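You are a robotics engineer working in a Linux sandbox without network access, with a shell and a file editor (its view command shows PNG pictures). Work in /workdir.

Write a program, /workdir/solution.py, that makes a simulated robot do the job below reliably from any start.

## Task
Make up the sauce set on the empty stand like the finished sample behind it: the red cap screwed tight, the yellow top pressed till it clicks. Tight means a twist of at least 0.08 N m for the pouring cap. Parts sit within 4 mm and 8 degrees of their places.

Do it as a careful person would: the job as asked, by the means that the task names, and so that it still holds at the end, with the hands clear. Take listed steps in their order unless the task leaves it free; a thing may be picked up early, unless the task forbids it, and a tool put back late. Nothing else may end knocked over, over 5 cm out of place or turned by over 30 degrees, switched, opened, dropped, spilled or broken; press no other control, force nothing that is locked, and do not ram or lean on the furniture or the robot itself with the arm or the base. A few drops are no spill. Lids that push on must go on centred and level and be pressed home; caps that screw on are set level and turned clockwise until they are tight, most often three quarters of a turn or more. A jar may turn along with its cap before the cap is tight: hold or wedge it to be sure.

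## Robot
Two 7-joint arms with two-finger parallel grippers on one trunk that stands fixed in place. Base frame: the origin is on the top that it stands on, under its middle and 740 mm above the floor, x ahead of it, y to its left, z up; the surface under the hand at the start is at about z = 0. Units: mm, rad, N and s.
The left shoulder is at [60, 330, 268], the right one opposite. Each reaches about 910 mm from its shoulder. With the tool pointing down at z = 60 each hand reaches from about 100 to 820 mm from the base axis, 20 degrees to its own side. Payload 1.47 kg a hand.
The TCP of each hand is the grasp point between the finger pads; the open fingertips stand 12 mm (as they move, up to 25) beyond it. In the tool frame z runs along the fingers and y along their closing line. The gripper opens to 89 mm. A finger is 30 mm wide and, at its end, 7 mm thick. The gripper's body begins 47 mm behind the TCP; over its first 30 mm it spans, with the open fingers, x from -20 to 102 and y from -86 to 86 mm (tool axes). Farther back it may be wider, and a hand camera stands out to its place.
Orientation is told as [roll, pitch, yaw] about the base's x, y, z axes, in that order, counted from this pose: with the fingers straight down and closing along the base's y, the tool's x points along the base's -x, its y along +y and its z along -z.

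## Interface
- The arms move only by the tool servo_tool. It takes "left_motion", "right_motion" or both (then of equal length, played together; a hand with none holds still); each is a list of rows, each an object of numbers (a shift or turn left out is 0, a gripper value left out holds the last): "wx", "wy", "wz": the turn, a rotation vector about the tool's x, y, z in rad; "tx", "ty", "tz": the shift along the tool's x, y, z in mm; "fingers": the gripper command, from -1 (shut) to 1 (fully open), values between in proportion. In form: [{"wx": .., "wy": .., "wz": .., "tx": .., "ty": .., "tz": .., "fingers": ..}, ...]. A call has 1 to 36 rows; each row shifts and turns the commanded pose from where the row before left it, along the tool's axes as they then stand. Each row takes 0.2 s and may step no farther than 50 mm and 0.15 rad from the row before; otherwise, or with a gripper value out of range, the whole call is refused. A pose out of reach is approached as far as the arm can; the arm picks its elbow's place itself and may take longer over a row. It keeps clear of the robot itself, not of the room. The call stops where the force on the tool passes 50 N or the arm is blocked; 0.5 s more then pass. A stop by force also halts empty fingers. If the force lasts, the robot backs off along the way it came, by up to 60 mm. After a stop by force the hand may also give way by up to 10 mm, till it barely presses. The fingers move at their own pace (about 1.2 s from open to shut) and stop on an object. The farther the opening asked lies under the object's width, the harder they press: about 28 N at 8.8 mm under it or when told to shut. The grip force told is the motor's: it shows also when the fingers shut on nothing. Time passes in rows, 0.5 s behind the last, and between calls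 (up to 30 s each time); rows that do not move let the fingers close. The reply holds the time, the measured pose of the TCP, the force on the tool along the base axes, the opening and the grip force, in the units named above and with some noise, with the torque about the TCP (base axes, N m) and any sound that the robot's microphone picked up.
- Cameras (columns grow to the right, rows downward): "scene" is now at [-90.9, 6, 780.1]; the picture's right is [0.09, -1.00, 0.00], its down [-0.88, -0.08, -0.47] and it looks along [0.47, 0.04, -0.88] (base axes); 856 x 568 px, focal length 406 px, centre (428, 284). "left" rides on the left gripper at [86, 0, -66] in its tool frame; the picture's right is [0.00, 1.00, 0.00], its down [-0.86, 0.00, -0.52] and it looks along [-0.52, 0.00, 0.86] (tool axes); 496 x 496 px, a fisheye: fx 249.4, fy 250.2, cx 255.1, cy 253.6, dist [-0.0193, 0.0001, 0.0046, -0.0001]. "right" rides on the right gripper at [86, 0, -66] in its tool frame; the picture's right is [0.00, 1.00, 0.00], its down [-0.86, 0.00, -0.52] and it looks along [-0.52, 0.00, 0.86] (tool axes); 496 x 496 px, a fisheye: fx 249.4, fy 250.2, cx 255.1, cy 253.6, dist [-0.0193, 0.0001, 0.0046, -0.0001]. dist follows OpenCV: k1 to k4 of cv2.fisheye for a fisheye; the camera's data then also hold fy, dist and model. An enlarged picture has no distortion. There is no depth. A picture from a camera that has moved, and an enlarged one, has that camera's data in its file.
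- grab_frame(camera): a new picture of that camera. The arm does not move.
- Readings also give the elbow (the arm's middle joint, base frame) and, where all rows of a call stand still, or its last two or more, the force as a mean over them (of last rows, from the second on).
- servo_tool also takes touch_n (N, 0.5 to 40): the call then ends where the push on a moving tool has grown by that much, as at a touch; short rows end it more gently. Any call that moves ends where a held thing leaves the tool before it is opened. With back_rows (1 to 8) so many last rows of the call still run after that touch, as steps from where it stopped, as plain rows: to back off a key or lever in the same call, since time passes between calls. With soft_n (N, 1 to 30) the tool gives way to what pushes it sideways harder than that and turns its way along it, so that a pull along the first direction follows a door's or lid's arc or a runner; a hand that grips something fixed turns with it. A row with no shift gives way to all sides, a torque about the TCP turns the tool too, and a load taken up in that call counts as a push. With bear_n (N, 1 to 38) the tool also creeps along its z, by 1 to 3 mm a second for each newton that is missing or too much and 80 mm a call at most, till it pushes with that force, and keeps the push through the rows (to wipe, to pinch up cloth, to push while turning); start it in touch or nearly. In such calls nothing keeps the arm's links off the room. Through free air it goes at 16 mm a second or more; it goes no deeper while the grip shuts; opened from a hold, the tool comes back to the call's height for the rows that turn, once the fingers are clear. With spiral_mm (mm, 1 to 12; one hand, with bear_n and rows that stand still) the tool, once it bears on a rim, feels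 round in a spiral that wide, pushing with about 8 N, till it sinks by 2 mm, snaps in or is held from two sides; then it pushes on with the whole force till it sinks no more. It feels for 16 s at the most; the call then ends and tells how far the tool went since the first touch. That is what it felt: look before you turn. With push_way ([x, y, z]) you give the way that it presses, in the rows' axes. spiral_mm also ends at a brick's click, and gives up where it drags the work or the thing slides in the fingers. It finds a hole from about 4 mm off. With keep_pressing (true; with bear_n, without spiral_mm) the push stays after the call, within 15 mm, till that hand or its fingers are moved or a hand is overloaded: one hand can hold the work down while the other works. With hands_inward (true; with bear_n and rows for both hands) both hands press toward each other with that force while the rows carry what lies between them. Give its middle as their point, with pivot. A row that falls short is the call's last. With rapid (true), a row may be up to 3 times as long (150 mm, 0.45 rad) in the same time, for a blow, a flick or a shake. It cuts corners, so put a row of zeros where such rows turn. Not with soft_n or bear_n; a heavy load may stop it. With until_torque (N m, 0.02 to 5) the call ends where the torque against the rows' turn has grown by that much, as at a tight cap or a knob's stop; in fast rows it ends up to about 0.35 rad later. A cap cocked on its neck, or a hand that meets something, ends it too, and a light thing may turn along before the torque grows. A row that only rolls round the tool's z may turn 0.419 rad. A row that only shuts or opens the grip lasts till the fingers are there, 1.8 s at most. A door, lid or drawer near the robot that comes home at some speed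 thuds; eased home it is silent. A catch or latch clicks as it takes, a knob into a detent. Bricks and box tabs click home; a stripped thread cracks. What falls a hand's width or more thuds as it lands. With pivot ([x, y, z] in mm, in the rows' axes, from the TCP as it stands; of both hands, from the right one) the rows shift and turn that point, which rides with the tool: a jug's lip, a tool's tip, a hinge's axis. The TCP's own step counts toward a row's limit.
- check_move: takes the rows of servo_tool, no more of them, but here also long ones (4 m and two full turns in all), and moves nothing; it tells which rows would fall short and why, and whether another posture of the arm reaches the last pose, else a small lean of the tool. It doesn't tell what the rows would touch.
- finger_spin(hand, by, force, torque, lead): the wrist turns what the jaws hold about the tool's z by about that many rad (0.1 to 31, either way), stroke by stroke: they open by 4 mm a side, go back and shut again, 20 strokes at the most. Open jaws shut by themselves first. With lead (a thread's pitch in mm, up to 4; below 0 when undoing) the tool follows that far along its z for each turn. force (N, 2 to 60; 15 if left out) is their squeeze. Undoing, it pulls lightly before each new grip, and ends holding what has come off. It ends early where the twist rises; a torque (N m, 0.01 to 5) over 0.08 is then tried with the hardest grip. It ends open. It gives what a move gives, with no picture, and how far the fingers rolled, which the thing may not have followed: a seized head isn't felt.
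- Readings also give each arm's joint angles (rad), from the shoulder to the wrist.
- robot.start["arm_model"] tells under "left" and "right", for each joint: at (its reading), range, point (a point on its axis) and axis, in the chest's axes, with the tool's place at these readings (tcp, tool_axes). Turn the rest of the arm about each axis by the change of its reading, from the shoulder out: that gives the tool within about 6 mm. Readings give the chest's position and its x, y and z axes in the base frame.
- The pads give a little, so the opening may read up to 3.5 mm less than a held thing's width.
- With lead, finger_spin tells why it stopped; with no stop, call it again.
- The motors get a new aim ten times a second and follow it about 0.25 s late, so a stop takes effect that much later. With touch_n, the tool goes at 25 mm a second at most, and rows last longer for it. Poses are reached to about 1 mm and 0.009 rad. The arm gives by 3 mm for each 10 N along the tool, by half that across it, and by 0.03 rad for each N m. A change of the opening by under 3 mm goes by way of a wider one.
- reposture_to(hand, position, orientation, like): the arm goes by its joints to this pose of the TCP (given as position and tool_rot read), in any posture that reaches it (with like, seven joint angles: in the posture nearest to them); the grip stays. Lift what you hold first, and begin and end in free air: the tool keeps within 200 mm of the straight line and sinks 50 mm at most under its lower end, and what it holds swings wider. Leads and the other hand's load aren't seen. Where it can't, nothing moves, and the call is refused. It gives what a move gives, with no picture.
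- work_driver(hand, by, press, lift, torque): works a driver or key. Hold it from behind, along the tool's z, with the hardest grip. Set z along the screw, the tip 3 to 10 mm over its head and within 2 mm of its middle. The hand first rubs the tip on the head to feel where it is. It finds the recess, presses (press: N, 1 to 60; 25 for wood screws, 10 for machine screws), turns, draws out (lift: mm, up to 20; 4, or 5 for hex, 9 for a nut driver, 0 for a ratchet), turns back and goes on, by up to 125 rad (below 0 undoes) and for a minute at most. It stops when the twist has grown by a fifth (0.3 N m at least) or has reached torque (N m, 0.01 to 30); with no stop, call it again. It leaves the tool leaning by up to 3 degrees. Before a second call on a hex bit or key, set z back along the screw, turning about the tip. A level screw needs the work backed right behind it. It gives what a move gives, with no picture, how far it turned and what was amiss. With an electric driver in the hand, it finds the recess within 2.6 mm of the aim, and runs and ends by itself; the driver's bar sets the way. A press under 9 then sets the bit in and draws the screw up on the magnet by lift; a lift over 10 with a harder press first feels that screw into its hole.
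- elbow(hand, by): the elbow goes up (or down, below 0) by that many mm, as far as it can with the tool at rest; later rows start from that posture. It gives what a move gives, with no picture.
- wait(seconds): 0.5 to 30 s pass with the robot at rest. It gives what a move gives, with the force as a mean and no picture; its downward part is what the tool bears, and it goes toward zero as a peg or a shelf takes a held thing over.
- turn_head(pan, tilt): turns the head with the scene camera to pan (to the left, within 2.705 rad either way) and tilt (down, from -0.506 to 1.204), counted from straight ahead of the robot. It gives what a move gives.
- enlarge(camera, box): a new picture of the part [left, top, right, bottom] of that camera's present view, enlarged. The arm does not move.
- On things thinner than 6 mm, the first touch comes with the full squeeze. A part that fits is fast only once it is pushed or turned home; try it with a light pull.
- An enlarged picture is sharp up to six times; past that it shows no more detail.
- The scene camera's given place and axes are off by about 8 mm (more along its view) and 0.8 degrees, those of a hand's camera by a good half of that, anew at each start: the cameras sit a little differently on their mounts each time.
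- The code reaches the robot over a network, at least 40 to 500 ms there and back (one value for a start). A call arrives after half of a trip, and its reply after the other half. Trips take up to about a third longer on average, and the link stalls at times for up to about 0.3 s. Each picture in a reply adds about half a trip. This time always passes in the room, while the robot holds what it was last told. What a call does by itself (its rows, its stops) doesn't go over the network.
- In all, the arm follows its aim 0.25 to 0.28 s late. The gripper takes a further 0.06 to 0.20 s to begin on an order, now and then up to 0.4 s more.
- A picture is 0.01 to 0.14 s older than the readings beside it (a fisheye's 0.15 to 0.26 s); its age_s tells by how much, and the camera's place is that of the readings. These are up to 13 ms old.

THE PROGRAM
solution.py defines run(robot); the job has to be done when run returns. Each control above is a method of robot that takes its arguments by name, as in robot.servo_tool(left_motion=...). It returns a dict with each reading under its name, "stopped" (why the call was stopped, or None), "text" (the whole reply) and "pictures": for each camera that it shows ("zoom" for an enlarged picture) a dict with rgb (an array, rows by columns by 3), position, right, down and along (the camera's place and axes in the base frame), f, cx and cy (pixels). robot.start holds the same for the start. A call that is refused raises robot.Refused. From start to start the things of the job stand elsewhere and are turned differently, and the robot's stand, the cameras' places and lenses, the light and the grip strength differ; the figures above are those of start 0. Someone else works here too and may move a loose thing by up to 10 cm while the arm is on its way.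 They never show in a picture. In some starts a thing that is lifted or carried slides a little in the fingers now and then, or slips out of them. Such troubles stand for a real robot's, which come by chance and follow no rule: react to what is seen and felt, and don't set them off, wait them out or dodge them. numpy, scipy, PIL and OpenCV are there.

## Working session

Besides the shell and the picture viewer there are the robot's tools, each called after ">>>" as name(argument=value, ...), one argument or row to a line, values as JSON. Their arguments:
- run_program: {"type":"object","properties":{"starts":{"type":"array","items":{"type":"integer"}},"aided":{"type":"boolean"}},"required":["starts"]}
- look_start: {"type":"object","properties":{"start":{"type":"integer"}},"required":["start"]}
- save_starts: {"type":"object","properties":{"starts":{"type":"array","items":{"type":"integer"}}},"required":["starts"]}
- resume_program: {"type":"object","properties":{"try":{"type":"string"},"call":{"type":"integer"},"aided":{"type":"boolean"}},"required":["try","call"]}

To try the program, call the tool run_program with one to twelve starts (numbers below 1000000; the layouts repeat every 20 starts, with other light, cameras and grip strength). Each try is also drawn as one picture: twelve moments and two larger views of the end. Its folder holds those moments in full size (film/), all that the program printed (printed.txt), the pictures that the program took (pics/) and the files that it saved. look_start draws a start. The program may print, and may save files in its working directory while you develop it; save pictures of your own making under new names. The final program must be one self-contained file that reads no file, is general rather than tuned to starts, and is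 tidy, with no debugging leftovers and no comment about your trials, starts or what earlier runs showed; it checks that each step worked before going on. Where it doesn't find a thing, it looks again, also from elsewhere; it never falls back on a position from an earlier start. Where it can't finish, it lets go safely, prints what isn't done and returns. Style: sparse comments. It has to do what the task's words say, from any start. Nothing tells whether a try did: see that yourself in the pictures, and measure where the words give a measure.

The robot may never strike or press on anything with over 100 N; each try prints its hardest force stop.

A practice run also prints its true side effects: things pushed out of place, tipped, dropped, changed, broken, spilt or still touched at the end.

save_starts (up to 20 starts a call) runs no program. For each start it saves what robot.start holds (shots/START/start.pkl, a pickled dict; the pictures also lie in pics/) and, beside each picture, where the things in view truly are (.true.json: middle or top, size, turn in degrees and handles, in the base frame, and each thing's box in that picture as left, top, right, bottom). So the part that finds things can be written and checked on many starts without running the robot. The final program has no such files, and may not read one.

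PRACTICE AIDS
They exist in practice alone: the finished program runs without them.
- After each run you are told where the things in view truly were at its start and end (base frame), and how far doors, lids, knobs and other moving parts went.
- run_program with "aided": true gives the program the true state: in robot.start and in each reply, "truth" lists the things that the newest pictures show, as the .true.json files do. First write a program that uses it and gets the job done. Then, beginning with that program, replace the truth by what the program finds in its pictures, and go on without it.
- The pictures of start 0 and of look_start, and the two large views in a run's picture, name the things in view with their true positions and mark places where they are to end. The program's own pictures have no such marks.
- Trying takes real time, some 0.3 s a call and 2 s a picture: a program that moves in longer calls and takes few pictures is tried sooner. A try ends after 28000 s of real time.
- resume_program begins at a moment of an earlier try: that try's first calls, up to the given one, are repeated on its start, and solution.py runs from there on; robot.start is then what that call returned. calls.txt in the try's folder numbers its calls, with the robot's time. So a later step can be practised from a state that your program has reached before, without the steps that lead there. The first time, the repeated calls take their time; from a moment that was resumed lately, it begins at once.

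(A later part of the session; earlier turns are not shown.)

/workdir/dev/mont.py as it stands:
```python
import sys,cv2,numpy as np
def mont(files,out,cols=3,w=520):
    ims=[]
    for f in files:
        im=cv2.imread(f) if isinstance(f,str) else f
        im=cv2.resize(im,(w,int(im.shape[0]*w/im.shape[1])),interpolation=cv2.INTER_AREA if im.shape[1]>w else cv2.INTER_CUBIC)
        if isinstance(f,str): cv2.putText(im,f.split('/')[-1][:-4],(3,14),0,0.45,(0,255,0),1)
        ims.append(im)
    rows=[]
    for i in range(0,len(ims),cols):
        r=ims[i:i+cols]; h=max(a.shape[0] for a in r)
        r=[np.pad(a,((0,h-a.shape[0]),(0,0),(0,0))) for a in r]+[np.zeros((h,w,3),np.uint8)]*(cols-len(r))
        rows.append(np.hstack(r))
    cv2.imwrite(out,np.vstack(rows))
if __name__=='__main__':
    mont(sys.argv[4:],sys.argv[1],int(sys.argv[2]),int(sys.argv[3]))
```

```bash
cd /workdir && cat src/e_job.py
```

```text
# ---------------------------------------------------------------- the job

NAMES = {'tin': 'spice tin', 'bottle': 'sauce bottle', 'pot': 'mustard pot', 'picks': 'toothpick pot',
         'lid': 'mustard lid', 'cap': 'red cap', 'top': 'yellow top', 'sign': 'table sign'}
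# Height of the fingertips above the part's foot, and its width there.
GRIPS = {'tin': (28, 36), 'bottle': (32, 48), 'pot': (26, 40), 'picks': (26, 28), 'lid': (14, 14), 'cap': (3, 34),
         'top': (2, 37), 'sign': (82, 6)}
# Heights above its home at which a part's foot meets the rim, and at which it comes to rest.
SEATS = {'lid': (7, 0), 'cap': (13, 6), 'top': (9, 2)}
STEPS = 'tin', 'bottle', 'pot', 'picks', 'lid', 'cap', 'screw', 'top', 'click', 'sign'
NEEDS = {**UNDER, 'screw': 'cap', 'click': 'top'}
HEADINGS = np.arange(24) * rad(15)
SPARE, CARRY, PITCH = 18, 150, 3.0


def grasp_of(name, pose, heading, tilt):
    """The tool pose that holds a standing part."""
    height, width = GRIPS[name]
    pad = apply(pose, np.array([0, 0, height + 10 + 15 * abs(np.sin(tilt))]))
    return tool(pad, heading, tilt) @ frame((0, 0, 10 - tip_length(width)))


def at_height(pose, z):
    return raised(pose, z - pose[2, 3])


def middle(name, pose):
    return apply(pose, np.array([0, 0, SHAPES[name].height / 2]))


def misturn(name, pose, home):
    """How far a part is turned from its home, where that can be seen."""
    return wrap(yaw_of(pose) - yaw_of(home), np.pi) if name in ('tin', 'sign') else 0.0


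class Job:
    def __init__(self, robot):
        self.rig = Rig(robot)
        self.arms = [Arm(self.rig, side) for side in ('left', 'right')]
        self.table = Table(self.arms)
        self.finished, self.spurned = set(), []
        self.held = self.source = None

    # -- looking

    def go_over(self, arm, pose, opening=89):
        """Bring one hand high over a pose, the other out of its way, and look around."""
        for other in self.arms:
            if other is not arm:
                other.park()
        arm.rise()
        arm.jump(at_height(pose, HIGH), opening)
        if arm.calibrated:
            self.table.review(arm.look())

    def look_from_head(self):
        for arm in self.arms:
            arm.park()
        for pan, tilt in ((0, 1.1), (0.25, 0.95), (-0.25, 1.2)):
            self.rig.call('turn_head', pan=pan, tilt=tilt)
            self.rig.call('wait', seconds=0.5)
            camera = Camera(self.rig.call('grab_frame', camera='scene')['pictures']['scene'])
            area = camera.box(grid([100, 660], [-300, 300], [0, 120]))
            view = View(self.rig.call('enlarge', camera='scene', box=area)['pictures']['zoom'])
            self.table.review(view, ('stand', 'sample'), np.inf)
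            if 'stand' in self.table.poses:
                return
        raise Trouble('the empty stand is not to be seen')

    def calibrate(self, arm):
        """Find how the hand's camera really sits, from several views of the stand."""
        stand = self.table.poses['stand']
        bearing, close, wide = arm.bearing(stand), [], []
        for offset, turn in (((0, 0, HIGH), 0), ((10, 50, 175), 1.9), ((-20, -50, 175), 0.2), ((30, 0, 215), -1.9)):
            pose = tool(stand[:3, 3] + offset, bearing + turn)
            arm.move(pose, around=True) if close else self.go_over(arm, pose)
            wide.append(arm.look())
            close.append(arm.look(middle('stand', stand), 140))
        fix, stand, support = fit_mount(close, SHAPES['stand'], stand)
        if support < 0.55 or norm(fix[:3, 3]) > 25:
            self.table.forget('stand')
            raise Trouble(f'the {arm.side} camera could not be set by the stand')
        arm.fix, arm.calibrated, self.table.poses['stand'] = fix, True, stand
        for view in wide[::-1]:
            view.mount(fix)
            self.table.review(view)

    def search(self):
        """Look from more and more places until nothing is missing."""
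        for x, y, heading in ((300, 330, 0.5), (210, 100, 0.3), (430, 180, -0.6), (230, 200, -2.0), (330, 440, 1.8)):
            for arm in self.arms:
                if self.table.missing():
                    self.go_over(arm, tool((x, y * arm.outward, HIGH), heading * arm.outward))

    def get_ready(self, step):
        for arm in self.arms:
            if not arm.calibrated:
                if 'stand' not in self.table.poses:
                    self.look_from_head()
                self.calibrate(arm)
        missing = set(self.table.missing())
        if missing - self.given_up or missing & {'stand', step, 'holder' if step == 'sign' else step}:
            self.search()
            self.given_up = set(self.table.missing())
        for name in ('stand', step):
            if name in SHAPES and self.table.pose(name) is None:
                raise Trouble(f'the {NAMES.get(name, name)} is not to be seen')

    def measure(self, view, name, slack=(4, 4, 0, 0, 0, 0), extra=()):
        """Fit a thing closely where it is believed to be."""
        shape, pose, others = SHAPES[name], self.table.pose(name), self.table.bodies(name) + list(extra)
        if name not in self.table.load('stand'):
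            pose = snap(view, shape, pose, 8, others=others)
        pose, support = refine(view, shape, pose, slack, others)
        log('measure', name, support, pose[:3, 3] - self.table.pose(name)[:3, 3], turn_of(pose @ inv(self.table.pose(name))))
        if support < 0.4:
            raise Trouble(f'the {NAMES.get(name, name)} is not where it was')
        return pose

    def measure_stand(self, view, extra=()):
        self.table.poses['stand'] = self.measure(view, 'stand', (2, 2, 0, 0, 0, 0.01), extra)

    def look_at(self, arm, name):
        """Take a close look at a part that is to be picked."""
        table, shape = self.table, SHAPES[name]
        view = arm.look(middle(name, table.pose(name)), max(45, 0.7 * shape.height))
        if name in table.load('holder'):
            pose = fit_standing(view, SHAPES['signpost'], table.poses['holder'], 8, table.bodies('holder', name))[0]
            table.poses['holder'] = pose
        pose = self.measure(view, name, (4, 4, 0, 0, 0, 0) if shape.round else (1, 1, 0, 0.02, 0.02, 0.03))
        if name == 'tin':
            faced = face_label(view, pose, table.bodies(name))
            pose = pose if faced is None else faced
            log('label', faced is not None, np.degrees(yaw_of(pose)))
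        table.put(name, pose, table.riders.get(name, (None,))[0])
        return pose

    # -- planning

    def cost(self, arm, pose, opening, obstacles):
        """How awkward and how cramped it is to come down to a pose."""
        cost = arm.strain(pose) + 0.5 * arm.strain(at_height(pose, HIGH))
        if cost == np.inf:
            return cost
        hand = [(gripper(opening), pose)]
        gap = min(clearance(hand, obstacles), clearance([(gripper(opening), raised(pose, 50))], self.table.fixtures))
        if gap < 2 or points_of(hand)[:, 2].min() < 0:
            return np.inf
        return cost + 30 / gap + sum(4 for other, tried in self.spurned if other is arm and apart(pose, tried) < 40
                                     and norm(turn_of(inv(tried) @ pose)) < 0.6)

    def best_drop(self, arm, name, hold):
        """The cheapest tool pose that has a part at its home, as (cost, pose)."""
        home = raised(self.table.home(name), SEATS.get(name, (20, 0))[1])
        drops = [home @ upright((0, 0, 0), turn) @ inv(hold)
                 for turn in ((0, np.pi) if name in ('tin', 'sign') else HEADINGS)]
        obstacles = self.table.bodies(name, UNDER.get(name))
        return min(((self.cost(arm, drop, GRIPS[name][1] + 12, obstacles), drop) for drop in drops), key=first)

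    def best_grasp(self, name):
        pose, obstacles = self.table.pose(name), self.table.bodies(name)
        headings = HEADINGS if SHAPES[name].round else yaw_of(pose) + np.array([0, np.pi])
        best = np.inf, None, None
        for tilt in (0, -0.25, 0.25, -0.5, 0.5):
            for arm in self.arms:
                grasps = [grasp_of(name, pose, heading, tilt) for heading in headings if 6 * abs(tilt) < best[0]]
                costs = [self.cost(arm, grasp, GRIPS[name][1] + SPARE, obstacles) + 6 * abs(tilt) for grasp in grasps]
                for cost, grasp in sorted(zip(costs, grasps), key=first)[:8 if name == 'tin' else 2]:
                    if cost < best[0]:
                        best = min(best, (cost + self.best_drop(arm, name, inv(grasp) @ pose)[0], arm, grasp), key=first)
        log('grasp', name, best[0], best[1] and (best[1].side, np.degrees(heading_of(best[2])), lean_of(best[2] @ DOWN)))
        if best[0] == np.inf:
            raise Trouble(f'there is no room to grip the {NAMES[name]}')
        return best[1:]

    # -- picking and placing

    def pick(self, name):
        table, (height, width) = self.table, GRIPS[name]
        arm, grasp = self.best_grasp(name)
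        planned = table.pose(name)
        hold = inv(grasp) @ planned

        def aim(pose):
            """The planned grasp, moved along with the part."""
            turn = 0 if SHAPES[name].round else wrap(yaw_of(pose) - yaw_of(planned), np.pi)
            pad = np.array([0, 0, height + 10])
            moved = upright(apply(pose, pad), turn) @ frame(-apply(planned, pad)) @ grasp
            if apart(pose, planned) > 25 or self.cost(arm, moved, width + SPARE, table.bodies(name)) == np.inf:
                raise Trouble(f'the {NAMES[name]} or a thing beside it has moved')
            return moved

        self.go_over(arm, grasp, width + SPARE)
        if table.pose(name) is None or 'stand' not in table.poses:
            raise Trouble(f'the {NAMES[name]} or the stand is gone from its place')
        target, above = aim(table.pose(name)), SHAPES[name].height - height + 22
        drop = self.best_drop(arm, name, hold)[1]
        if not arm.can_follow([target, at_height(target, HIGH), *arm.waypoints(at_height(drop, HIGH)), drop]):
            self.spurned.append((arm, grasp))
            raise Trouble(f'the {arm.side} arm cannot take the {NAMES[name]} that way')
        arm.move(raised(target, max(above, 150 - target[2, 3])))
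        table.review(arm.look())
        if table.pose(name) is None:
            raise Trouble(f'the {NAMES[name]} is gone from its place')
        target = aim(self.look_at(arm, name))
        if self.best_drop(arm, name, inv(target) @ table.pose(name))[0] == np.inf:
            raise Trouble(f'the {NAMES[name]} could not be set down from that grip')
        for lift in (above, 0):
            if arm.feel(raised(target, lift), 3):
                self.spurned.append((arm, grasp))
                raise Trouble(f'the hand touched something on its way to the {NAMES[name]}')
            target = aim(self.look_at(arm, name))
            arm.settle(raised(target, lift), within=0.8)
        arm.fingers(width - 12)
        log('gripped', name, arm.opening, arm.reading('grip_force'))
        if abs(arm.opening - width + 1) > 4 or arm.reading('grip_force') < 10:
            arm.fingers(width + SPARE)
            raise Trouble(f'the {NAMES[name]} is not between the fingers')
        self.source = table.pose(name)
        hold = inv(arm.pose) @ self.source
        hold[1, 3] -= apply(hold, np.array([0, 0, height + 10]))[1]
        self.held, table.in_hand = (arm, name, hold), name
        table.forget(name)
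        arm.move(raised(arm.pose, 25), step=12)

    def check_hold(self, view):
        """Measure how the part lies in the fingers."""
        arm, name, hold = self.held
        shape, others = SHAPES[name], self.table.bodies()
        if arm.opening < GRIPS[name][1] - 6 or arm.reading('grip_force') < 5:
            raise Trouble(f'the {NAMES[name]} has slipped out of the fingers')
        pose, support = refine(view, shape, arm.pose @ hold, (1, 0.5, 0, 0, 0, 0), others, arm.pose)
        starts = [arm.pose @ frame((0, 0, z), (0, swing, 0)) @ hold
                  for z, swing in (grid([0, 4, 8], [-0.15, 0, 0.15]) if support < 0.6 else [(0, 0)])]
        slid, better = max((refine(view, shape, start, (4, 0.5, 4, 0.01, 0.1, 0), others, arm.pose)
                            for start in starts), key=itemgetter(1))
        log('hold', name, support, (inv(arm.pose) @ pose)[:3, 3] - hold[:3, 3], better, (inv(arm.pose) @ slid)[:3, 3] - hold[:3, 3], np.degrees(turn_of(inv(arm.pose) @ slid @ inv(hold))))
        if better > support + 0.06:
            pose, support = slid, better
        if support > 0.35:
            self.held = arm, name, inv(arm.pose) @ pose
        return arm.pose @ self.held[2]

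    def carry(self, target):
        arm, name, hold = self.held
        arm.move(raised(arm.pose, max(0, CARRY - (arm.pose @ hold)[2, 3])))
        arm.move(raised(target, CARRY - (target @ hold)[2, 3]), around=True)

    def place(self):
        table, (arm, name, hold) = self.table, self.held
        rim, rest = SEATS.get(name, (20, 0))
        cost, drop = self.best_drop(arm, name, hold)
        if cost == np.inf:
            raise Trouble(f'there is no room to set the {NAMES[name]} down')
        self.carry(drop)
        view = arm.look()
        view.blockers.append((SHAPES[name], arm.pose @ hold))
        table.review(view, ('stand',))
        if 'stand' not in table.poses or apart(table.home(name), drop @ hold) > 15:
            raise Trouble('the stand has moved')
        turn = yaw_of(drop @ hold) - yaw_of(table.home(name))
        self.check_hold(arm.look(middle(name, arm.pose @ hold), max(45, 0.7 * SHAPES[name].height)))

        def seat(lift):
            return raised(table.home(name), lift) @ upright((0, 0, 0), turn) @ inv(self.held[2])

        arm.move(seat(rim + 14))
        for attempt in range(5):
            view = arm.look(middle(name, raised(table.home(name), rim + 4)), max(70, 0.7 * SHAPES[name].height))
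            part = [(SHAPES[name], self.check_hold(view))]
            self.measure_stand(view, part)
            if name in UNDER:
                table.put(UNDER[name], self.measure(view, UNDER[name], (1, 1, 0, 0, 0, 0), part), 'stand')
            nudge = frame(1.2 * bool(attempt > 1) * np.array([np.cos(2.1 * attempt), np.sin(2.1 * attempt), 0]))
            arm.settle(nudge @ seat(rim + 4), self.held[2][:3, 3])
            touched = arm.feel(nudge @ seat(rest - 2.5), 4, step=3)
            short = (arm.pose @ self.held[2])[2, 3] - table.home(name)[2, 3] - rest
            log('down', name, touched, short, arm.reading('contact_force'))
            if short < 2.2:
                break
            arm.move(seat(rim + 14))
        else:
            raise Trouble(f'the {NAMES[name]} does not go in')
        table.put(name, raised(table.home(name), rest) @ upright((0, 0, 0), turn), 'stand')
        self.let_go()
        self.inspect(arm, name)

    def let_go(self):
        arm, name, _ = self.held
        arm.fingers(GRIPS[name][1] + 12)
        self.held = self.table.in_hand = None
        arm.move(raised(arm.pose, SHAPES[name].height - GRIPS[name][0] + 25), step=20)

    def inspect(self, arm, name):
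        """See that a part sits in its place; if it doesn't, it counts as loose again."""
        table = self.table
        view = arm.look(middle(name, table.pose(name)), 80)
        self.measure_stand(view)
        believed = table.pose(name)
        try:
            pose = self.measure(view, name, (2, 2, 1, 0, 0, 0) if SHAPES[name].round else (1, 1, 0, 0.03, 0.03, 0.03))
        except Trouble:
            table.forget(name)
            raise
        if name == 'tin':
            faced = face_label(view, pose, table.bodies(name))
            pose = pose if faced is None else faced
        home = table.home(name)
        log('inspect', name, pose[:3, 3] - home[:3, 3], np.degrees(misturn(name, pose, home)), np.degrees(lean_of(pose)))
        if (apart(pose, home) > 3 or abs(pose[2, 3] - believed[2, 3]) > 3 or lean_of(pose) > rad(7)
                or abs(misturn(name, pose, home)) > rad(5)):
            table.put(name, pose)
            raise Trouble(f'the {NAMES[name]} does not sit right')
        table.put(name, at_height(pose, believed[2, 3]), 'stand')

    # -- the cap and the top

    def best_hold(self):
        """The hand that holds the bottle and its pose, the other hand and its poses through one stroke."""
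        bottle, width = self.table.pose('bottle'), GRIPS['bottle'][1]
        turns, obstacles = np.arange(48) * rad(7.5), self.table.bodies('bottle', 'cap')
        twists = [fingertips_at(bottle[:3, 3] + [0, 0, 82], turn, 0, 34) for turn in turns]
        best = np.inf, None
        for holder, turner in (self.arms, self.arms[::-1]):
            costs = np.array([self.cost(turner, twist, 44, obstacles) for twist in twists])
            for tilt in (-1.05, -0.97):
                holds = [fingertips_at(bottle[:3, 3] + [0, 0, 50], turn, tilt, width) @ frame((0, 0, 5)) for turn in turns]
                gaps = np.array([min(clearance([(gripper(44), raised(twist, z))], [(gripper(width), holds[0])])
                                     for z in (0, 30, 70)) for twist in twists])
                for i in range(0, 48, 2):
                    cost = self.cost(holder, holds[i], width + SPARE, obstacles)
                    room = np.roll(gaps, i)
                    for start, length in grid(np.arange(48), np.arange(5, 16)) if cost < best[0] else ():
                        stroke = (start - np.arange(length + 1)) % 48
                        if room[stroke].min() > 4:
                            total = cost + costs[stroke].max() + 25 / room[stroke].min() + 50 / length
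                            best = min(best, (total, (holder, holds[i], turner, [twists[k] for k in stroke])), key=first)
        if best[1] is None:
            raise Trouble('there is no room to hold the bottle')
        log('hold plan', best[0], best[1][0].side, np.degrees(heading_of(best[1][1])), lean_of(best[1][1] @ DOWN), np.degrees([heading_of(best[1][3][0]), heading_of(best[1][3][-1])]))
        return best[1]

    def screw(self):
        table, width = self.table, GRIPS['bottle'][1]
        holder, hold, turner, stroke = self.best_hold()
        planned = table.pose('bottle')

        def follow(name):
            shift = (table.pose(name) - planned)[:3, 3] * [1, 1, 0] if 'stand' in table.poses else np.inf
            if norm(shift) > 10:
                raise Trouble('the stand has moved')
            return frame(shift)

        self.spurned += [(holder, hold), (turner, stroke[0])]
        self.go_over(holder, hold, width + SPARE)
        if not holder.can_follow([follow('bottle') @ hold]):
            raise Trouble(f'the {holder.side} arm cannot reach the bottle that way')
        holder.move(raised(follow('bottle') @ hold, 95))
        view = holder.look(middle('bottle', planned), 90)
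        self.measure_stand(view)
        table.put('bottle', self.measure(view, 'bottle'), 'stand')
        holder.settle(raised(follow('bottle') @ hold, 80), within=0.8)
        if holder.feel(follow('bottle') @ hold, 3):
            raise Trouble('the hand touched something on its way to the bottle')
        holder.settle(follow('bottle') @ hold)
        holder.fingers(width - 12)
        log('holding', holder.opening, holder.reading('contact_force'))
        if abs(holder.opening - width + 1) > 4:
            raise Trouble('the bottle is not between the fingers')
        turner.jump(at_height(stroke[len(stroke) // 2], HIGH + 30), 44)
        turner.move(raised(follow('bottle') @ stroke[0], 45))
        hands = [holder.hand()]
        table.put('cap', self.measure(turner.look(middle('cap', table.pose('cap')), 45), 'cap', (2, 2, 3, 0, 0, 0), hands), 'stand')
        start = follow('cap') @ stroke[0]
        turner.settle(raised(start, 25))
        if turner.feel(start, 3):
            raise Trouble('the hand touched something on its way to the cap')
        tight = self.twist(turner, start, (len(stroke) - 1) * rad(7.5))
        turner.move(raised(turner.pose, 45), step=20)
        cap = self.measure(turner.look(middle('cap', table.pose('cap')), 45), 'cap', (2, 2, 3, 0, 0, 0), hands)
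        log('cap', tight, cap[:3, 3] - table.home('cap')[:3, 3])
        table.put('cap', cap, 'stand')
        turner.park()
        holder.fingers(width + SPARE)
        holder.rise()
        if not tight or cap[2, 3] - table.home('cap')[2, 3] > 2:
            raise Trouble('the red cap is not tight')

    def twist(self, arm, start, angle):
        """Turn the cap clockwise, stroke by stroke, until it resists; tells whether it did."""
        count = int(angle / 0.1) + 1
        row = {'wz': angle / count, 'tz': PITCH * angle / count / (2 * np.pi)}
        stiff = 0
        for _ in range(int(7 * np.pi / angle)):
            arm.settle(start, within=0.6)
            arm.fingers(GRIPS['cap'][1] - 7)
            stopped = arm.servo([row] * count, until_torque=0.22)['stopped']
            stiff = stiff + 1 if stopped or arm.reading('torque')[2] > 0.1 else 0
            log('stroke', arm.opening, arm.reading('grip_force'), arm.reading('torque'), arm.reading('contact_force'), np.degrees(heading_of(arm.pose)), stopped)
            arm.fingers(44)
            if stiff == 2:
                return True
            arm.servo([{'wz': -wrap(heading_of(start) - heading_of(arm.pose)) / 5}] * 5)
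        return False

    def click(self):
        table = self.table
        top = table.pose('top')
        crown, obstacles = top[:3, 3] + [0, 0, SHAPES['top'].height], table.bodies('top', 'tin')
        cost, arm, press = min(((self.cost(arm, pose, 0, obstacles), arm, pose) for arm in self.arms for pose in
                                (fingertips_at(crown, heading, 0, 0) for heading in HEADINGS)), key=first)
        if cost == np.inf:
            raise Trouble('there is no room to press the yellow top')
        self.spurned.append((arm, press))
        self.go_over(arm, press, 40)
        if 'stand' not in table.poses or apart(top, table.pose('top')) > 10:
            raise Trouble('the stand has moved')
        arm.move(raised(press, 50))
        view = arm.look(crown, 70)
        self.measure_stand(view)
        press = frame((self.measure(view, 'top', (2, 2, 2, 0, 0, 0)) - top)[:3, 3] * [1, 1, 0]) @ press
        arm.fingers(0)
        arm.settle(raised(press, 6))
        for force, depth in ((2, 5), (16, 10), (12, 15)):
            if 'snap' not in self.rig.sounds:
                arm.feel(raised(press, -depth), force, step=1.5)
                log('press', arm.pose[:3, 3] - press[:3, 3], arm.reading('contact_force'), self.rig.sounds)
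        arm.move(raised(press, 50), step=15)
        arm.fingers(40)
        view = arm.look(crown, 70)
        self.measure_stand(view)
        top = self.measure(view, 'top', (2, 2, 2, 0, 0, 0))
        log('top', top[:3, 3] - table.home('top')[:3, 3])
        table.put('top', top, 'stand')
        if 'snap' not in self.rig.sounds and top[2, 3] - table.home('top')[2, 3] > 0.8:
            raise Trouble('the yellow top has not clicked')

    # -- the whole

    def done(self, step):
        return step in self.finished or step in self.table.load('stand')

    def recover(self):
        """After trouble: set down what is held, open the hands and raise them."""
        if self.held:
            arm, name, hold = self.held
            if arm.opening > GRIPS[name][1] - 6 and arm.reading('grip_force') > 5:
                back = self.source @ inv(hold)
                self.carry(back)
                arm.move(raised(back, 40))
                arm.feel(raised(back, -4), 4)
                self.table.put(name, self.source)
                self.let_go()
            self.held = self.table.in_hand = None
        for arm in sorted(self.arms, key=lambda arm: -arm.pose[2, 3]):
            if arm.reading('grip_force') > 5:
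                arm.fingers(min(89, arm.opening + 14))
            arm.rise()

    def work(self):
        self.given_up = set()
        failures = dict.fromkeys(STEPS, 0)
        while True:
            ready = [step for step in STEPS if not self.done(step) and failures[step] < 6
                     and (step not in NEEDS or self.done(NEEDS[step]))]
            if not ready:
                break
            step = min(ready, key=lambda step: failures[step] // 2)
            log('STEP', step, self.rig.now['time'])
            try:
                self.get_ready(step)
                if step in HOMES:
                    self.pick(step)
                    self.place()
                else:
                    getattr(self, step)()
                    self.finished.add(step)
            except Trouble as trouble:
                print(f'{step}: {trouble}')
                failures[step] += 1
                try:
                    self.recover()
                except Trouble as trouble:
                    print(f'{step}: {trouble}')
                    break
        for arm in self.arms:
            arm.park()
        return [step for step in STEPS if not self.done(step)]


def run(robot):
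    left = Job(robot).work()
    print('Not done: ' + ', '.join(left) if left else 'The sauce set is made up.')
```

```bash
cd /workdir && cat dev/rec.py dev/util.py dev/t15.py dev/t10.py
```

```text
import pickle, time as _time
np.set_printoptions(precision=2, suppress=True, linewidth=250, legacy='1.25')
REC = [None]
def log(*a):
    r = REC[0]
    print('%6.1f #%d' % (r.now['time'], r.n) if r else '', *[round(float(x), 2) if isinstance(x, (float, np.floating)) else x for x in a])
class Rec:
    """dev only: logs pictures and truth"""
    def __init__(s,robot):
        s.r=robot; s.start=robot.start; s.Refused=robot.Refused; s.shots=[]; s.T={}; s.tag=''; s.now=robot.start; s.n=0; s.job=None; s.upd(robot.start); REC[0]=s
    def upd(s,r):
        if 'left_position' in r: s.now=r
        for t in r.get('truth',[]):
            o=s.T.get(t['name'])
            if o and not(s.job and s.job.held and t['name']==TN[s.job.held[1]]) and (norm(np.subtract(o['centre'],t['centre']))>2.5 or abs(o['tilt']-t['tilt'])>2):
                log('   TRUTH',t['name'],o['centre'],'->',t['centre'],'yaw',t['yaw'],'tilt',t['tilt'])
            s.T[t['name']]=t
        if s.job and s.job.held:
            arm,name,hold=s.job.held
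            for t in r.get('truth',[]):
                if t['name']==TN[name]:
                    p=arm.pose@hold; log('   TRUTH held',name,'err',np.array(t['centre'])-middle(name,p),'tilt',t['tilt'],'vs',np.degrees(lean_of(p)),'yaw',t['yaw'],'vs',np.degrees(yaw_of(p)))
    def __getattr__(s,name):
        def f(**kw):
            r=getattr(s.r,name)(**kw); s.n+=1; s.upd(r)
            odd={k:v for k,v in r.items() if k=='heard' or 'reach' in k or 'short' in k or (k=='stopped' and v and 'as was asked' not in v)}
            if odd: log('   REPLY',name,str(odd)[:420])
            if name in('grab_frame','enlarge'):
                pic=r['pictures']['zoom' if name=='enlarge' else kw['camera']]; j=s.job
                s.shots.append(dict(pic,rgb=cv2.imencode('.png',pic['rgb'])[1],hand=kw['camera'],n=s.n,tag=s.tag,box=kw.get('box'),truth=dict(s.T),now={k:v for k,v in s.now.items() if k not in('pictures','text','truth','arm_model')},
                    fix={a.side:a.fix for a in j.arms},poses={n:j.table.pose(n) for n in SHAPES if j.table.pose(n) is not None},held=j.held and j.held[1:]))
            return r
        return f
    def save(s): pickle.dump(s.shots,open('shots.pkl','wb'))
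TN={'bottle':'sauce bottle','cap':'pouring cap','tin':'spice tin','top':'shaker top','pot':'mustard pot','lid':'mustard pot lid','picks':'toothpick pot','sign':'table number sign','holder':'sign holder','stand':'sauce stand'}
_init=Job.__init__
def _new(self,robot): _init(self,robot); robot.job=self
Job.__init__=_new
_run=run
def run(robot):
    robot=Rec(robot)
    try: _run(robot)
    finally:
        robot.save(); log('cpu',_time.process_time())
        if robot.T:
            st=robot.T['sauce stand']; st=upright((*st['centre'][:2],0),rad(st['yaw']))
            for n,h in HOMES.items():
                t=robot.T.get(TN[n])
                if t: log('FINAL',n,np.array(t['centre'])-middle(n,st@h),'turn',np.degrees(misturn(n,upright((0,0,0),rad(t['yaw'])),st@h)),'tilt',t['tilt'])
import sys,pickle,glob,json,time; sys.path.insert(0,'/workdir/dev')
from mont import mont
for f in sorted(glob.glob('/workdir/src/*.py')): exec(compile(open(f).read(),f,'exec'))
np.set_printoptions(precision=2,suppress=True,linewidth=200,legacy="1.25")
def log(*a): print(*a)
TN={'bottle':'sauce bottle','cap':'pouring cap','tin':'spice tin','top':'shaker top','pot':'mustard pot','lid':'mustard pot lid','picks':'toothpick pot','sign':'table number sign','holder':'sign holder','stand':'sauce stand'}
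NT={v:k for k,v in TN.items()}
def tpose(t): return upright((*t['centre'][:2],t['foot_top_z'][0]),rad(t['yaw']))
def draw(v,items,size=400,crop=True):
    px=np.vstack([v.project(apply(p,s.points)) for s,p,*_ in items]); c=(px.min(0)+px.max(0))/2; h=(px.max(0)-px.min(0)).max()*0.62
    if not crop: c=np.array(v.rgb.shape[1::-1])/2; h=c.max()
    k=size/2/h; M=np.array([[k,0,size/2-k*c[0]],[0,k,size/2-k*c[1]]]); im=cv2.warpAffine(v.picture['rgb'][:,:,::-1],M,(size,size),flags=cv2.INTER_CUBIC)
    for s,p,*o in items:
        cu=v.visible(s,p,*o)
        for q in (v.project(apply(p,cu[:,:3]))-c)*k+size/2: cv2.circle(im,(int(q[0]*16),int(q[1]*16)),14,(0,255,0),-1,cv2.LINE_AA,4)
    return im
def label(im,t,y=14): cv2.putText(im,t,(3,y),0,.45,(0,0,0),3); cv2.putText(im,t,(3,y),0,.45,(255,255,255),1); return im
def load(run):
    S=pickle.load(open(glob.glob(f'/workdir/runs/{run}*/shots.pkl')[0],'rb'))
    for p in S: p['rgb']=cv2.imdecode(p['rgb'],cv2.IMREAD_UNCHANGED)
    return S
def armpose(now,side):
    roll,pitch,yaw=now[side+'_tool_rot']
    return upright(now[side+'_position'],yaw)@frame(turn=(0,pitch,0))@frame(turn=(roll,0,0))@DOWN
def mkview(p,fix=np.eye(4)):
    b=[] if p['hand']=='scene' else [(gripper(round(p['now'][p['hand']+'_opening'])),armpose(p['now'],p['hand']))]
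    return View(p,fix,b)
from util import *
from t10 import world,F
class Fake: pass
for run in list(F)[int(sys.argv[1]):int(sys.argv[2])]:
    S=load(run); W=world(S[-1]['truth']); r=Fake(); r.start=pickle.load(open('shots/%d/start.pkl'%(int(run[-2:])%20),'rb')); j=Job(r)
    for n,p in W.items():
        if n not in('sign','card'): j.table.poses[n]=p
    print('=====',run)
    for st in STEPS:
        t=time.time()
        try:
            if st in HOMES:
                arm,g=j.best_grasp(st); c,d=j.best_drop(arm,st,inv(g)@j.table.pose(st)); print('      at',j.table.pose(st)[:2,3],'drop %.1f %.0f'%(c,np.degrees(heading_of(d))),'t %.1f'%(time.time()-t))
            if st=='screw': j.best_hold(); print('      t %.1f'%(time.time()-t))
        except Trouble as e: print('!!!!!',st,e)
        if st in HOMES: j.table.put(st,j.table.home(st),'stand')
from util import *
from multiprocessing import Pool
F=pickle.load(open('dev/fixes.pkl','rb'))
def places(step): return level(grid(np.arange(30,640,step),span(520,step)),0)
def world(T):
    W={n:tpose(T[t]) for n,t in TN.items() if t in T}
    t=[(NT[k[7:]],v) for k,v in T.items() if k.startswith('sample ') and k[7:] in NT][0]
    W['sample']=upright((*t[1]['centre'][:2],0),-np.pi/2)@inv(frame(HOMES[t[0]][:3,3]*[1,1,0])); W['card']=W['sample']@frame((250,0,0)); return W
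def one(run):
    FIX=F[run]; S=load(run); W=world(S[-1]['truth']); out=[]
    fixed=[(MAST,np.eye(4)),(PEDESTAL,frame((60,330,0))),(PEDESTAL,frame((60,-330,0)))]
    for i,p in enumerate(S):
        sc=p['hand']=='scene'
        if p['box'] is not None: continue
        if p['tag']=='cal' and i not in (5,7,15,17): continue
        v=mkview(p,FIX[p['hand']])
        for n in (['stand','sample'] if sc else ['signpost','bottle','tin','pot','picks','lid','cap','top']):
            tp=W['holder' if n=='signpost' else n]; sh=SHAPES[n]
            oth=fixed+[(SHAPES[m],W[m]) for m in ['stand','sample','card']+(['tin','pot','bottle','picks'] if n in('cap','top','lid') else []) if not sc]
            t=time.time(); pl=places(5 if sh.round else 10); pl=pl[norm(pl-v.eye,axis=1)<(2000 if sc else 560)]
            c=candidates(v,sh,pl,oth); t=time.time()-t
            ex=v.exposure(sh,tp,fixed+[(SHAPES[m],W[m]) for m in W if m!=n and not(n=='signpost' and m in('sign','holder'))])
            out.append((run,i,n,ex,norm(tp[:3,3]-v.eye),t,[(m,apart(q,tp),np.degrees(wrap(yaw_of(q)-yaw_of(tp))),q[:2,3],v.colouring(sh,q)[0]) for m,q in c]))
    return out
if __name__=='__main__':
    cv2.setNumThreads(1)
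    R=sum(Pool(2).map(one,list(F)[:int(sys.argv[1])]),[]); pickle.dump(R,open('dev/det.pkl','wb'))
```

```bash
cd /workdir && cat layouts.txt | head -60; export OMP_NUM_THREADS=1 OPENBLAS_NUM_THREADS=1; timeout 500 python3 dev/t15.py 3 6
```

```text
--- 0 [372.6, 274.7, 353.2] [383.3, -79.6, 320.4] [0.087, 1.08] [-90.9   6.  780.1] 405.7 [0.1, -0.0, 267.9]
    mustard pot [434.0, -171.0, 23.0] [40.0, 40.0, 46.0] -32.0 0 [0.0, 46.0] {}
    mustard pot lid [476.0, 98.0, 14.0] [41.0, 41.0, 27.0] -76.0 0 [0.0, 27.0] {}
    pouring cap [213.0, 164.0, 17.0] [34.0, 34.0, 34.0] -40.0 0 [0.0, 34.0] {}
    sample card [580.0, -180.0, 35.0] [160.0, 50.0, 70.0] -90.0 0 [0.0, 70.0] {}
    sample mustard pot [564.0, 30.0, 33.0] [40.0, 40.0, 46.0] -90.0 0 [10.0, 56.0] {}
    sample mustard pot lid [564.0, 30.0, 63.0] [41.0, 41.0, 27.0] -90.0 0 [49.0, 76.0] {}
    sample pouring cap [564.0, 162.0, 101.0] [34.0, 34.0, 34.0] -90.0 0 [84.0, 118.0] {}
    sample shaker top [564.0, 94.0, 69.0] [37.0, 37.0, 14.0] 0.0 0 [62.0, 76.0] {}
    sample toothpick pot [564.0, -30.0, 43.0] [28.0, 28.0, 65.0] -90.0 0 [10.0, 75.0] {}
    sauce bottle [260.0, -216.0, 44.0] [48.0, 48.0, 87.0] 34.0 0 [0.0, 87.0] {}
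    sauce stand [340.0, 87.0, 15.0] [256.0, 100.0, 30.0] -84.0 0 [0.0, 30.0] {}
    shaker top [178.0, -215.0, 7.0] [37.0, 37.0, 14.0] 169.0 0 [0.0, 14.0] {}
    sign holder [261.0, 344.0, 12.0] [70.0, 60.0, 24.0] -68.0 0 [0.0, 24.0] {}
    spice tin [353.0, 323.0, 31.0] [36.0, 36.0, 61.0] 80.0 0 [0.0, 61.0] {}
    table number sign [261.0, 344.0, 66.0] [46.0, 6.0, 116.0] -68.0 0 [8.0, 124.0] {}
    toothpick pot [469.0, 266.0, 33.0] [28.0, 28.0, 65.0] -18.0 0 [0.0, 65.0] {}
--- 1 [376.1, 269.6, 296.2] [450.9, -103.9, 266.5] [0.017, 1.072] [-90.    1.2 780.8] 333.5 [0.0, 0.1, 268.1]
    mustard pot [196.0, -164.0, 23.0] [40.0, 40.0, 46.0] 95.0 0 [0.0, 46.0] {}
    mustard pot lid [430.0, 27.0, 14.0] [41.0, 41.0, 27.0] -66.0 0 [0.0, 27.0] {}
    pouring cap [279.0, 250.0, 17.0] [34.0, 34.0, 34.0] -61.0 0 [0.0, 34.0] {}
    sample mustard pot [564.0, -20.0, 33.0] [40.0, 40.0, 46.0] -90.0 0 [10.0, 56.0] {}
    sample mustard pot lid [564.0, -20.0, 63.0] [41.0, 41.0, 27.0] -90.0 0 [49.0, 76.0] {}
    sample pouring cap [564.0, 112.0, 101.0] [34.0, 34.0, 34.0] -90.0 0 [84.0, 118.0] {}
    sample shaker top [564.0, 44.0, 69.0] [37.0, 37.0, 14.0] 0.0 0 [62.0, 76.0] {}
    sample spice tin [564.0, 44.0, 41.0] [36.0, 36.0, 61.0] 0.0 0 [10.0, 71.0] {}
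    sample table number sign [614.0, 20.0, 68.0] [46.0, 6.0, 116.0] -90.0 0 [10.0, 126.0] {}
    sample toothpick pot [564.0, -80.0, 43.0] [28.0, 28.0, 65.0] -90.0 0 [10.0, 75.0] {}
    sauce bottle [408.0, -193.0, 44.0] [48.0, 48.0, 87.0] -84.0 0 [0.0, 87.0] {}
    sauce stand [289.0, 34.0, 15.0] [256.0, 100.0, 30.0] -104.0 0 [0.0, 30.0] {}
    shaker top [292.0, -254.0, 7.0] [37.0, 37.0, 14.0] 59.0 0 [0.0, 14.0] {}
    spice tin [430.0, 351.0, 31.0] [36.0, 36.0, 61.0] 158.0 0 [0.0, 61.0] {}
    table number sign [271.0, 356.0, 66.0] [46.0, 6.0, 116.0] -87.0 0 [8.0, 124.0] {}
    toothpick pot [457.0, 149.0, 33.0] [28.0, 28.0, 65.0] -32.0 0 [0.0, 65.0] {}
--- 2 [460.1, 50.7, 246.3] [354.5, -297.6, 330.0] [-0.143, 1.107] [-93.4  -9.6 778.3] 341.7 [0.0, 0.0, 268.0]
    mustard pot [151.0, -128.0, 23.0] [40.0, 40.0, 46.0] 119.0 0 [0.0, 46.0] {}
    mustard pot lid [329.0, -247.0, 14.0] [41.0, 41.0, 27.0] -160.0 0 [0.0, 27.0] {}
    pouring cap [192.0, 195.0, 17.0] [34.0, 34.0, 34.0] -161.0 0 [0.0, 34.0] {}
    sample mustard pot [564.0, -70.0, 33.0] [40.0, 40.0, 46.0] -90.0 0 [10.0, 56.0] {}
    sample mustard pot lid [564.0, -70.0, 63.0] [41.0, 41.0, 27.0] -90.0 0 [49.0, 76.0] {}
    sample pouring cap [564.0, 62.0, 101.0] [34.0, 34.0, 34.0] -90.0 0 [84.0, 118.0] {}
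    sample sauce bottle [564.0, 62.0, 54.0] [48.0, 48.0, 87.0] -90.0 0 [10.0, 97.0] {}
    sample shaker top [564.0, -6.0, 69.0] [37.0, 37.0, 14.0] 0.0 0 [62.0, 76.0] {}
    sample spice tin [564.0, -6.0, 41.0] [36.0, 36.0, 61.0] 0.0 0 [10.0, 71.0] {}
    sample table number sign [614.0, -30.0, 68.0] [46.0, 6.0, 116.0] -90.0 0 [10.0, 126.0] {}
    sauce bottle [202.0, -413.0, 44.0] [48.0, 48.0, 87.0] 149.0 0 [0.0, 87.0] {}
    sauce stand [295.0, -21.0, 15.0] [256.0, 100.0, 30.0] -93.0 0 [0.0, 30.0] {}
    shaker top [201.0, -257.0, 7.0] [37.0, 37.0, 14.0] -92.0 0 [0.0, 14.0] {}
    spice tin [422.0, 93.0, 31.0] [36.0, 36.0, 61.0] -5.0 0 [0.0, 61.0] {}
    table number sign [293.0, 282.0, 66.0] [46.0, 6.0, 116.0] -93.0 0 [8.0, 124.0] {}
    toothpick pot [400.0, 14.0, 33.0] [28.0, 28.0, 65.0] -11.0 0 [0.0, 65.0] {}
--- 3 [442.0, 137.3, 289.5] [429.7, -172.2, 284.0] [-0.161, 1.122] [-94.8 -10.6 777.2] 332.4 [0.1, -0.1, 268.1]
    mustard pot [456.0, -111.0, 23.0] [40.0, 40.0, 46.0] -95.0 0 [0.0, 46.0] {}
    mustard pot lid [441.0, 189.0, 14.0] [41.0, 41.0, 27.0] -161.0 0 [0.0, 27.0] {}
    pouring cap [312.0, 127.0, 17.0] [34.0, 34.0, 34.0] -136.0 0 [0.0, 34.0] {}
    sample pouring cap [564.0, 62.0, 101.0] [34.0, 34.0, 34.0] -90.0 0 [84.0, 118.0] {}
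    sauce bottle [168.0, -244.0, 44.0] [48.0, 48.0, 87.0] 84.0 0 [0.0, 87.0] {}
    sauce stand [301.0, -46.0, 15.0] [256.0, 100.0, 30.0] -90.0 0 [0.0, 30.0] {}
    shaker top [420.0, -229.0, 7.0] [37.0, 37.0, 14.0] -53.0 0 [0.0, 14.0] {}
    spice tin [132.0, 66.0, 31.0] [36.0, 36.0, 61.0] 23.0 0 [0.0, 61.0] {}
===== 017_start24
grasp tin 4.277463182638731 ('left', -29.999999999999964, 0.0)
      at [396. -20.] drop 3.2 -153 t 1.1
grasp bottle 2.880457053559349 ('right', 0.0, 0.0)
      at [ 399. -140.] drop 2.1 130 t 1.4
grasp pot 4.845841318766348 ('left', -90.0, 0.0)
      at [ 217. -257.] drop 4.0 -133 t 2.2
grasp picks 5.4664065699180115 ('left', -105.00000000000003, 1.4901161193847656e-08)
      at [396. 130.] drop 4.4 -171 t 2.3
grasp lid 2.9761892941391834 ('right', 14.999999999999982, 1.4901161193847656e-08)
      at [132.  30.] drop 1.0 97 t 0.9
grasp cap 1.7094195861512973 ('right', 0.0, 0.0)
      at [376.  74.] drop 0.9 87 t 0.7
!!!!! screw there is no room to hold the bottle
grasp top 2.6418043396100934 ('right', 104.99999999999999, 0.0)
      at [ 311. -311.] drop 1.1 100 t 1.4
grasp sign 2.63685198393095 ('right', 62.000000000000014, 0.0)
      at [228. 290.] drop 1.9 93 t 0.1
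===== 017_start25
grasp tin 4.410906557255281 ('right', 0.0, 0.0)
      at [206. 297.] drop 3.2 27 t 1.1
grasp bottle 7.532196394667986 ('left', 29.999999999999964, 0.5000000000000003)
      at [  72. -208.] drop 2.7 -58 t 1.6
grasp pot 4.70680696688106 ('left', -90.0, 0.0)
      at [ 343. -283.] drop 4.0 -10 t 2.7
grasp picks 5.332448313972262 ('left', -150.00000000000003, 0.0)
      at [394.  61.] drop 4.4 29 t 2.4
grasp lid 1.7635551142030574 ('left', -90.0, 0.0)
      at [296.  86.] drop 1.0 -8 t 0.8
grasp cap 5.780269556438033 ('right', 14.999999999999982, 0.25000000000000067)
      at [90. 25.] drop 0.9 28 t 1.3
!!!!! screw there is no room to hold the bottle
grasp top 1.814791830332045 ('left', -105.00000000000003, 1.4901161193847656e-08)
      at [ 321. -202.] drop 1.1 -2 t 0.9
grasp sign 2.636841493713834 ('left', -77.0, 0.0)
      at [290. 209.] drop 1.9 -9 t 0.1
===== 017_start26
grasp tin 6.355531642457491 ('right', -15.000000000000085, 0.2500000000000002)
      at [187. 342.] drop 3.5 -62 t 1.4
grasp bottle 2.8804197151491087 ('left', -150.00000000000003, 0.0)
      at [ 442. -112.] drop 2.1 55 t 1.3
grasp pot 6.904064963714286 ('left', 45.0, 0.2500000000000002)
      at [ 113. -212.] drop 3.8 -68 t 1.7
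grasp picks 5.15220970165998 ('right', 149.99999999999997, 0.0)
      at [434.  27.] drop 4.4 113 t 2.2
grasp lid 1.7285917754012101 ('left', 165.00000000000003, 0.0)
      at [ 136. -131.] drop 1.0 -86 t 0.6
grasp cap 2.1775890695712925 ('right', 165.00000000000003, 0.0)
      at [307. 209.] drop 0.9 81 t 0.8
!!!!! screw there is no room to hold the bottle
grasp top 1.8149403832036892 ('right', 59.999999999999986, 0.0)
      at [ 399. -404.] drop 1.1 80 t 1.3
grasp sign 2.6368305414473334 ('left', -114.00000000000003, 0.0)
      at [394. 194.] drop 1.9 -93 t 0.1
```

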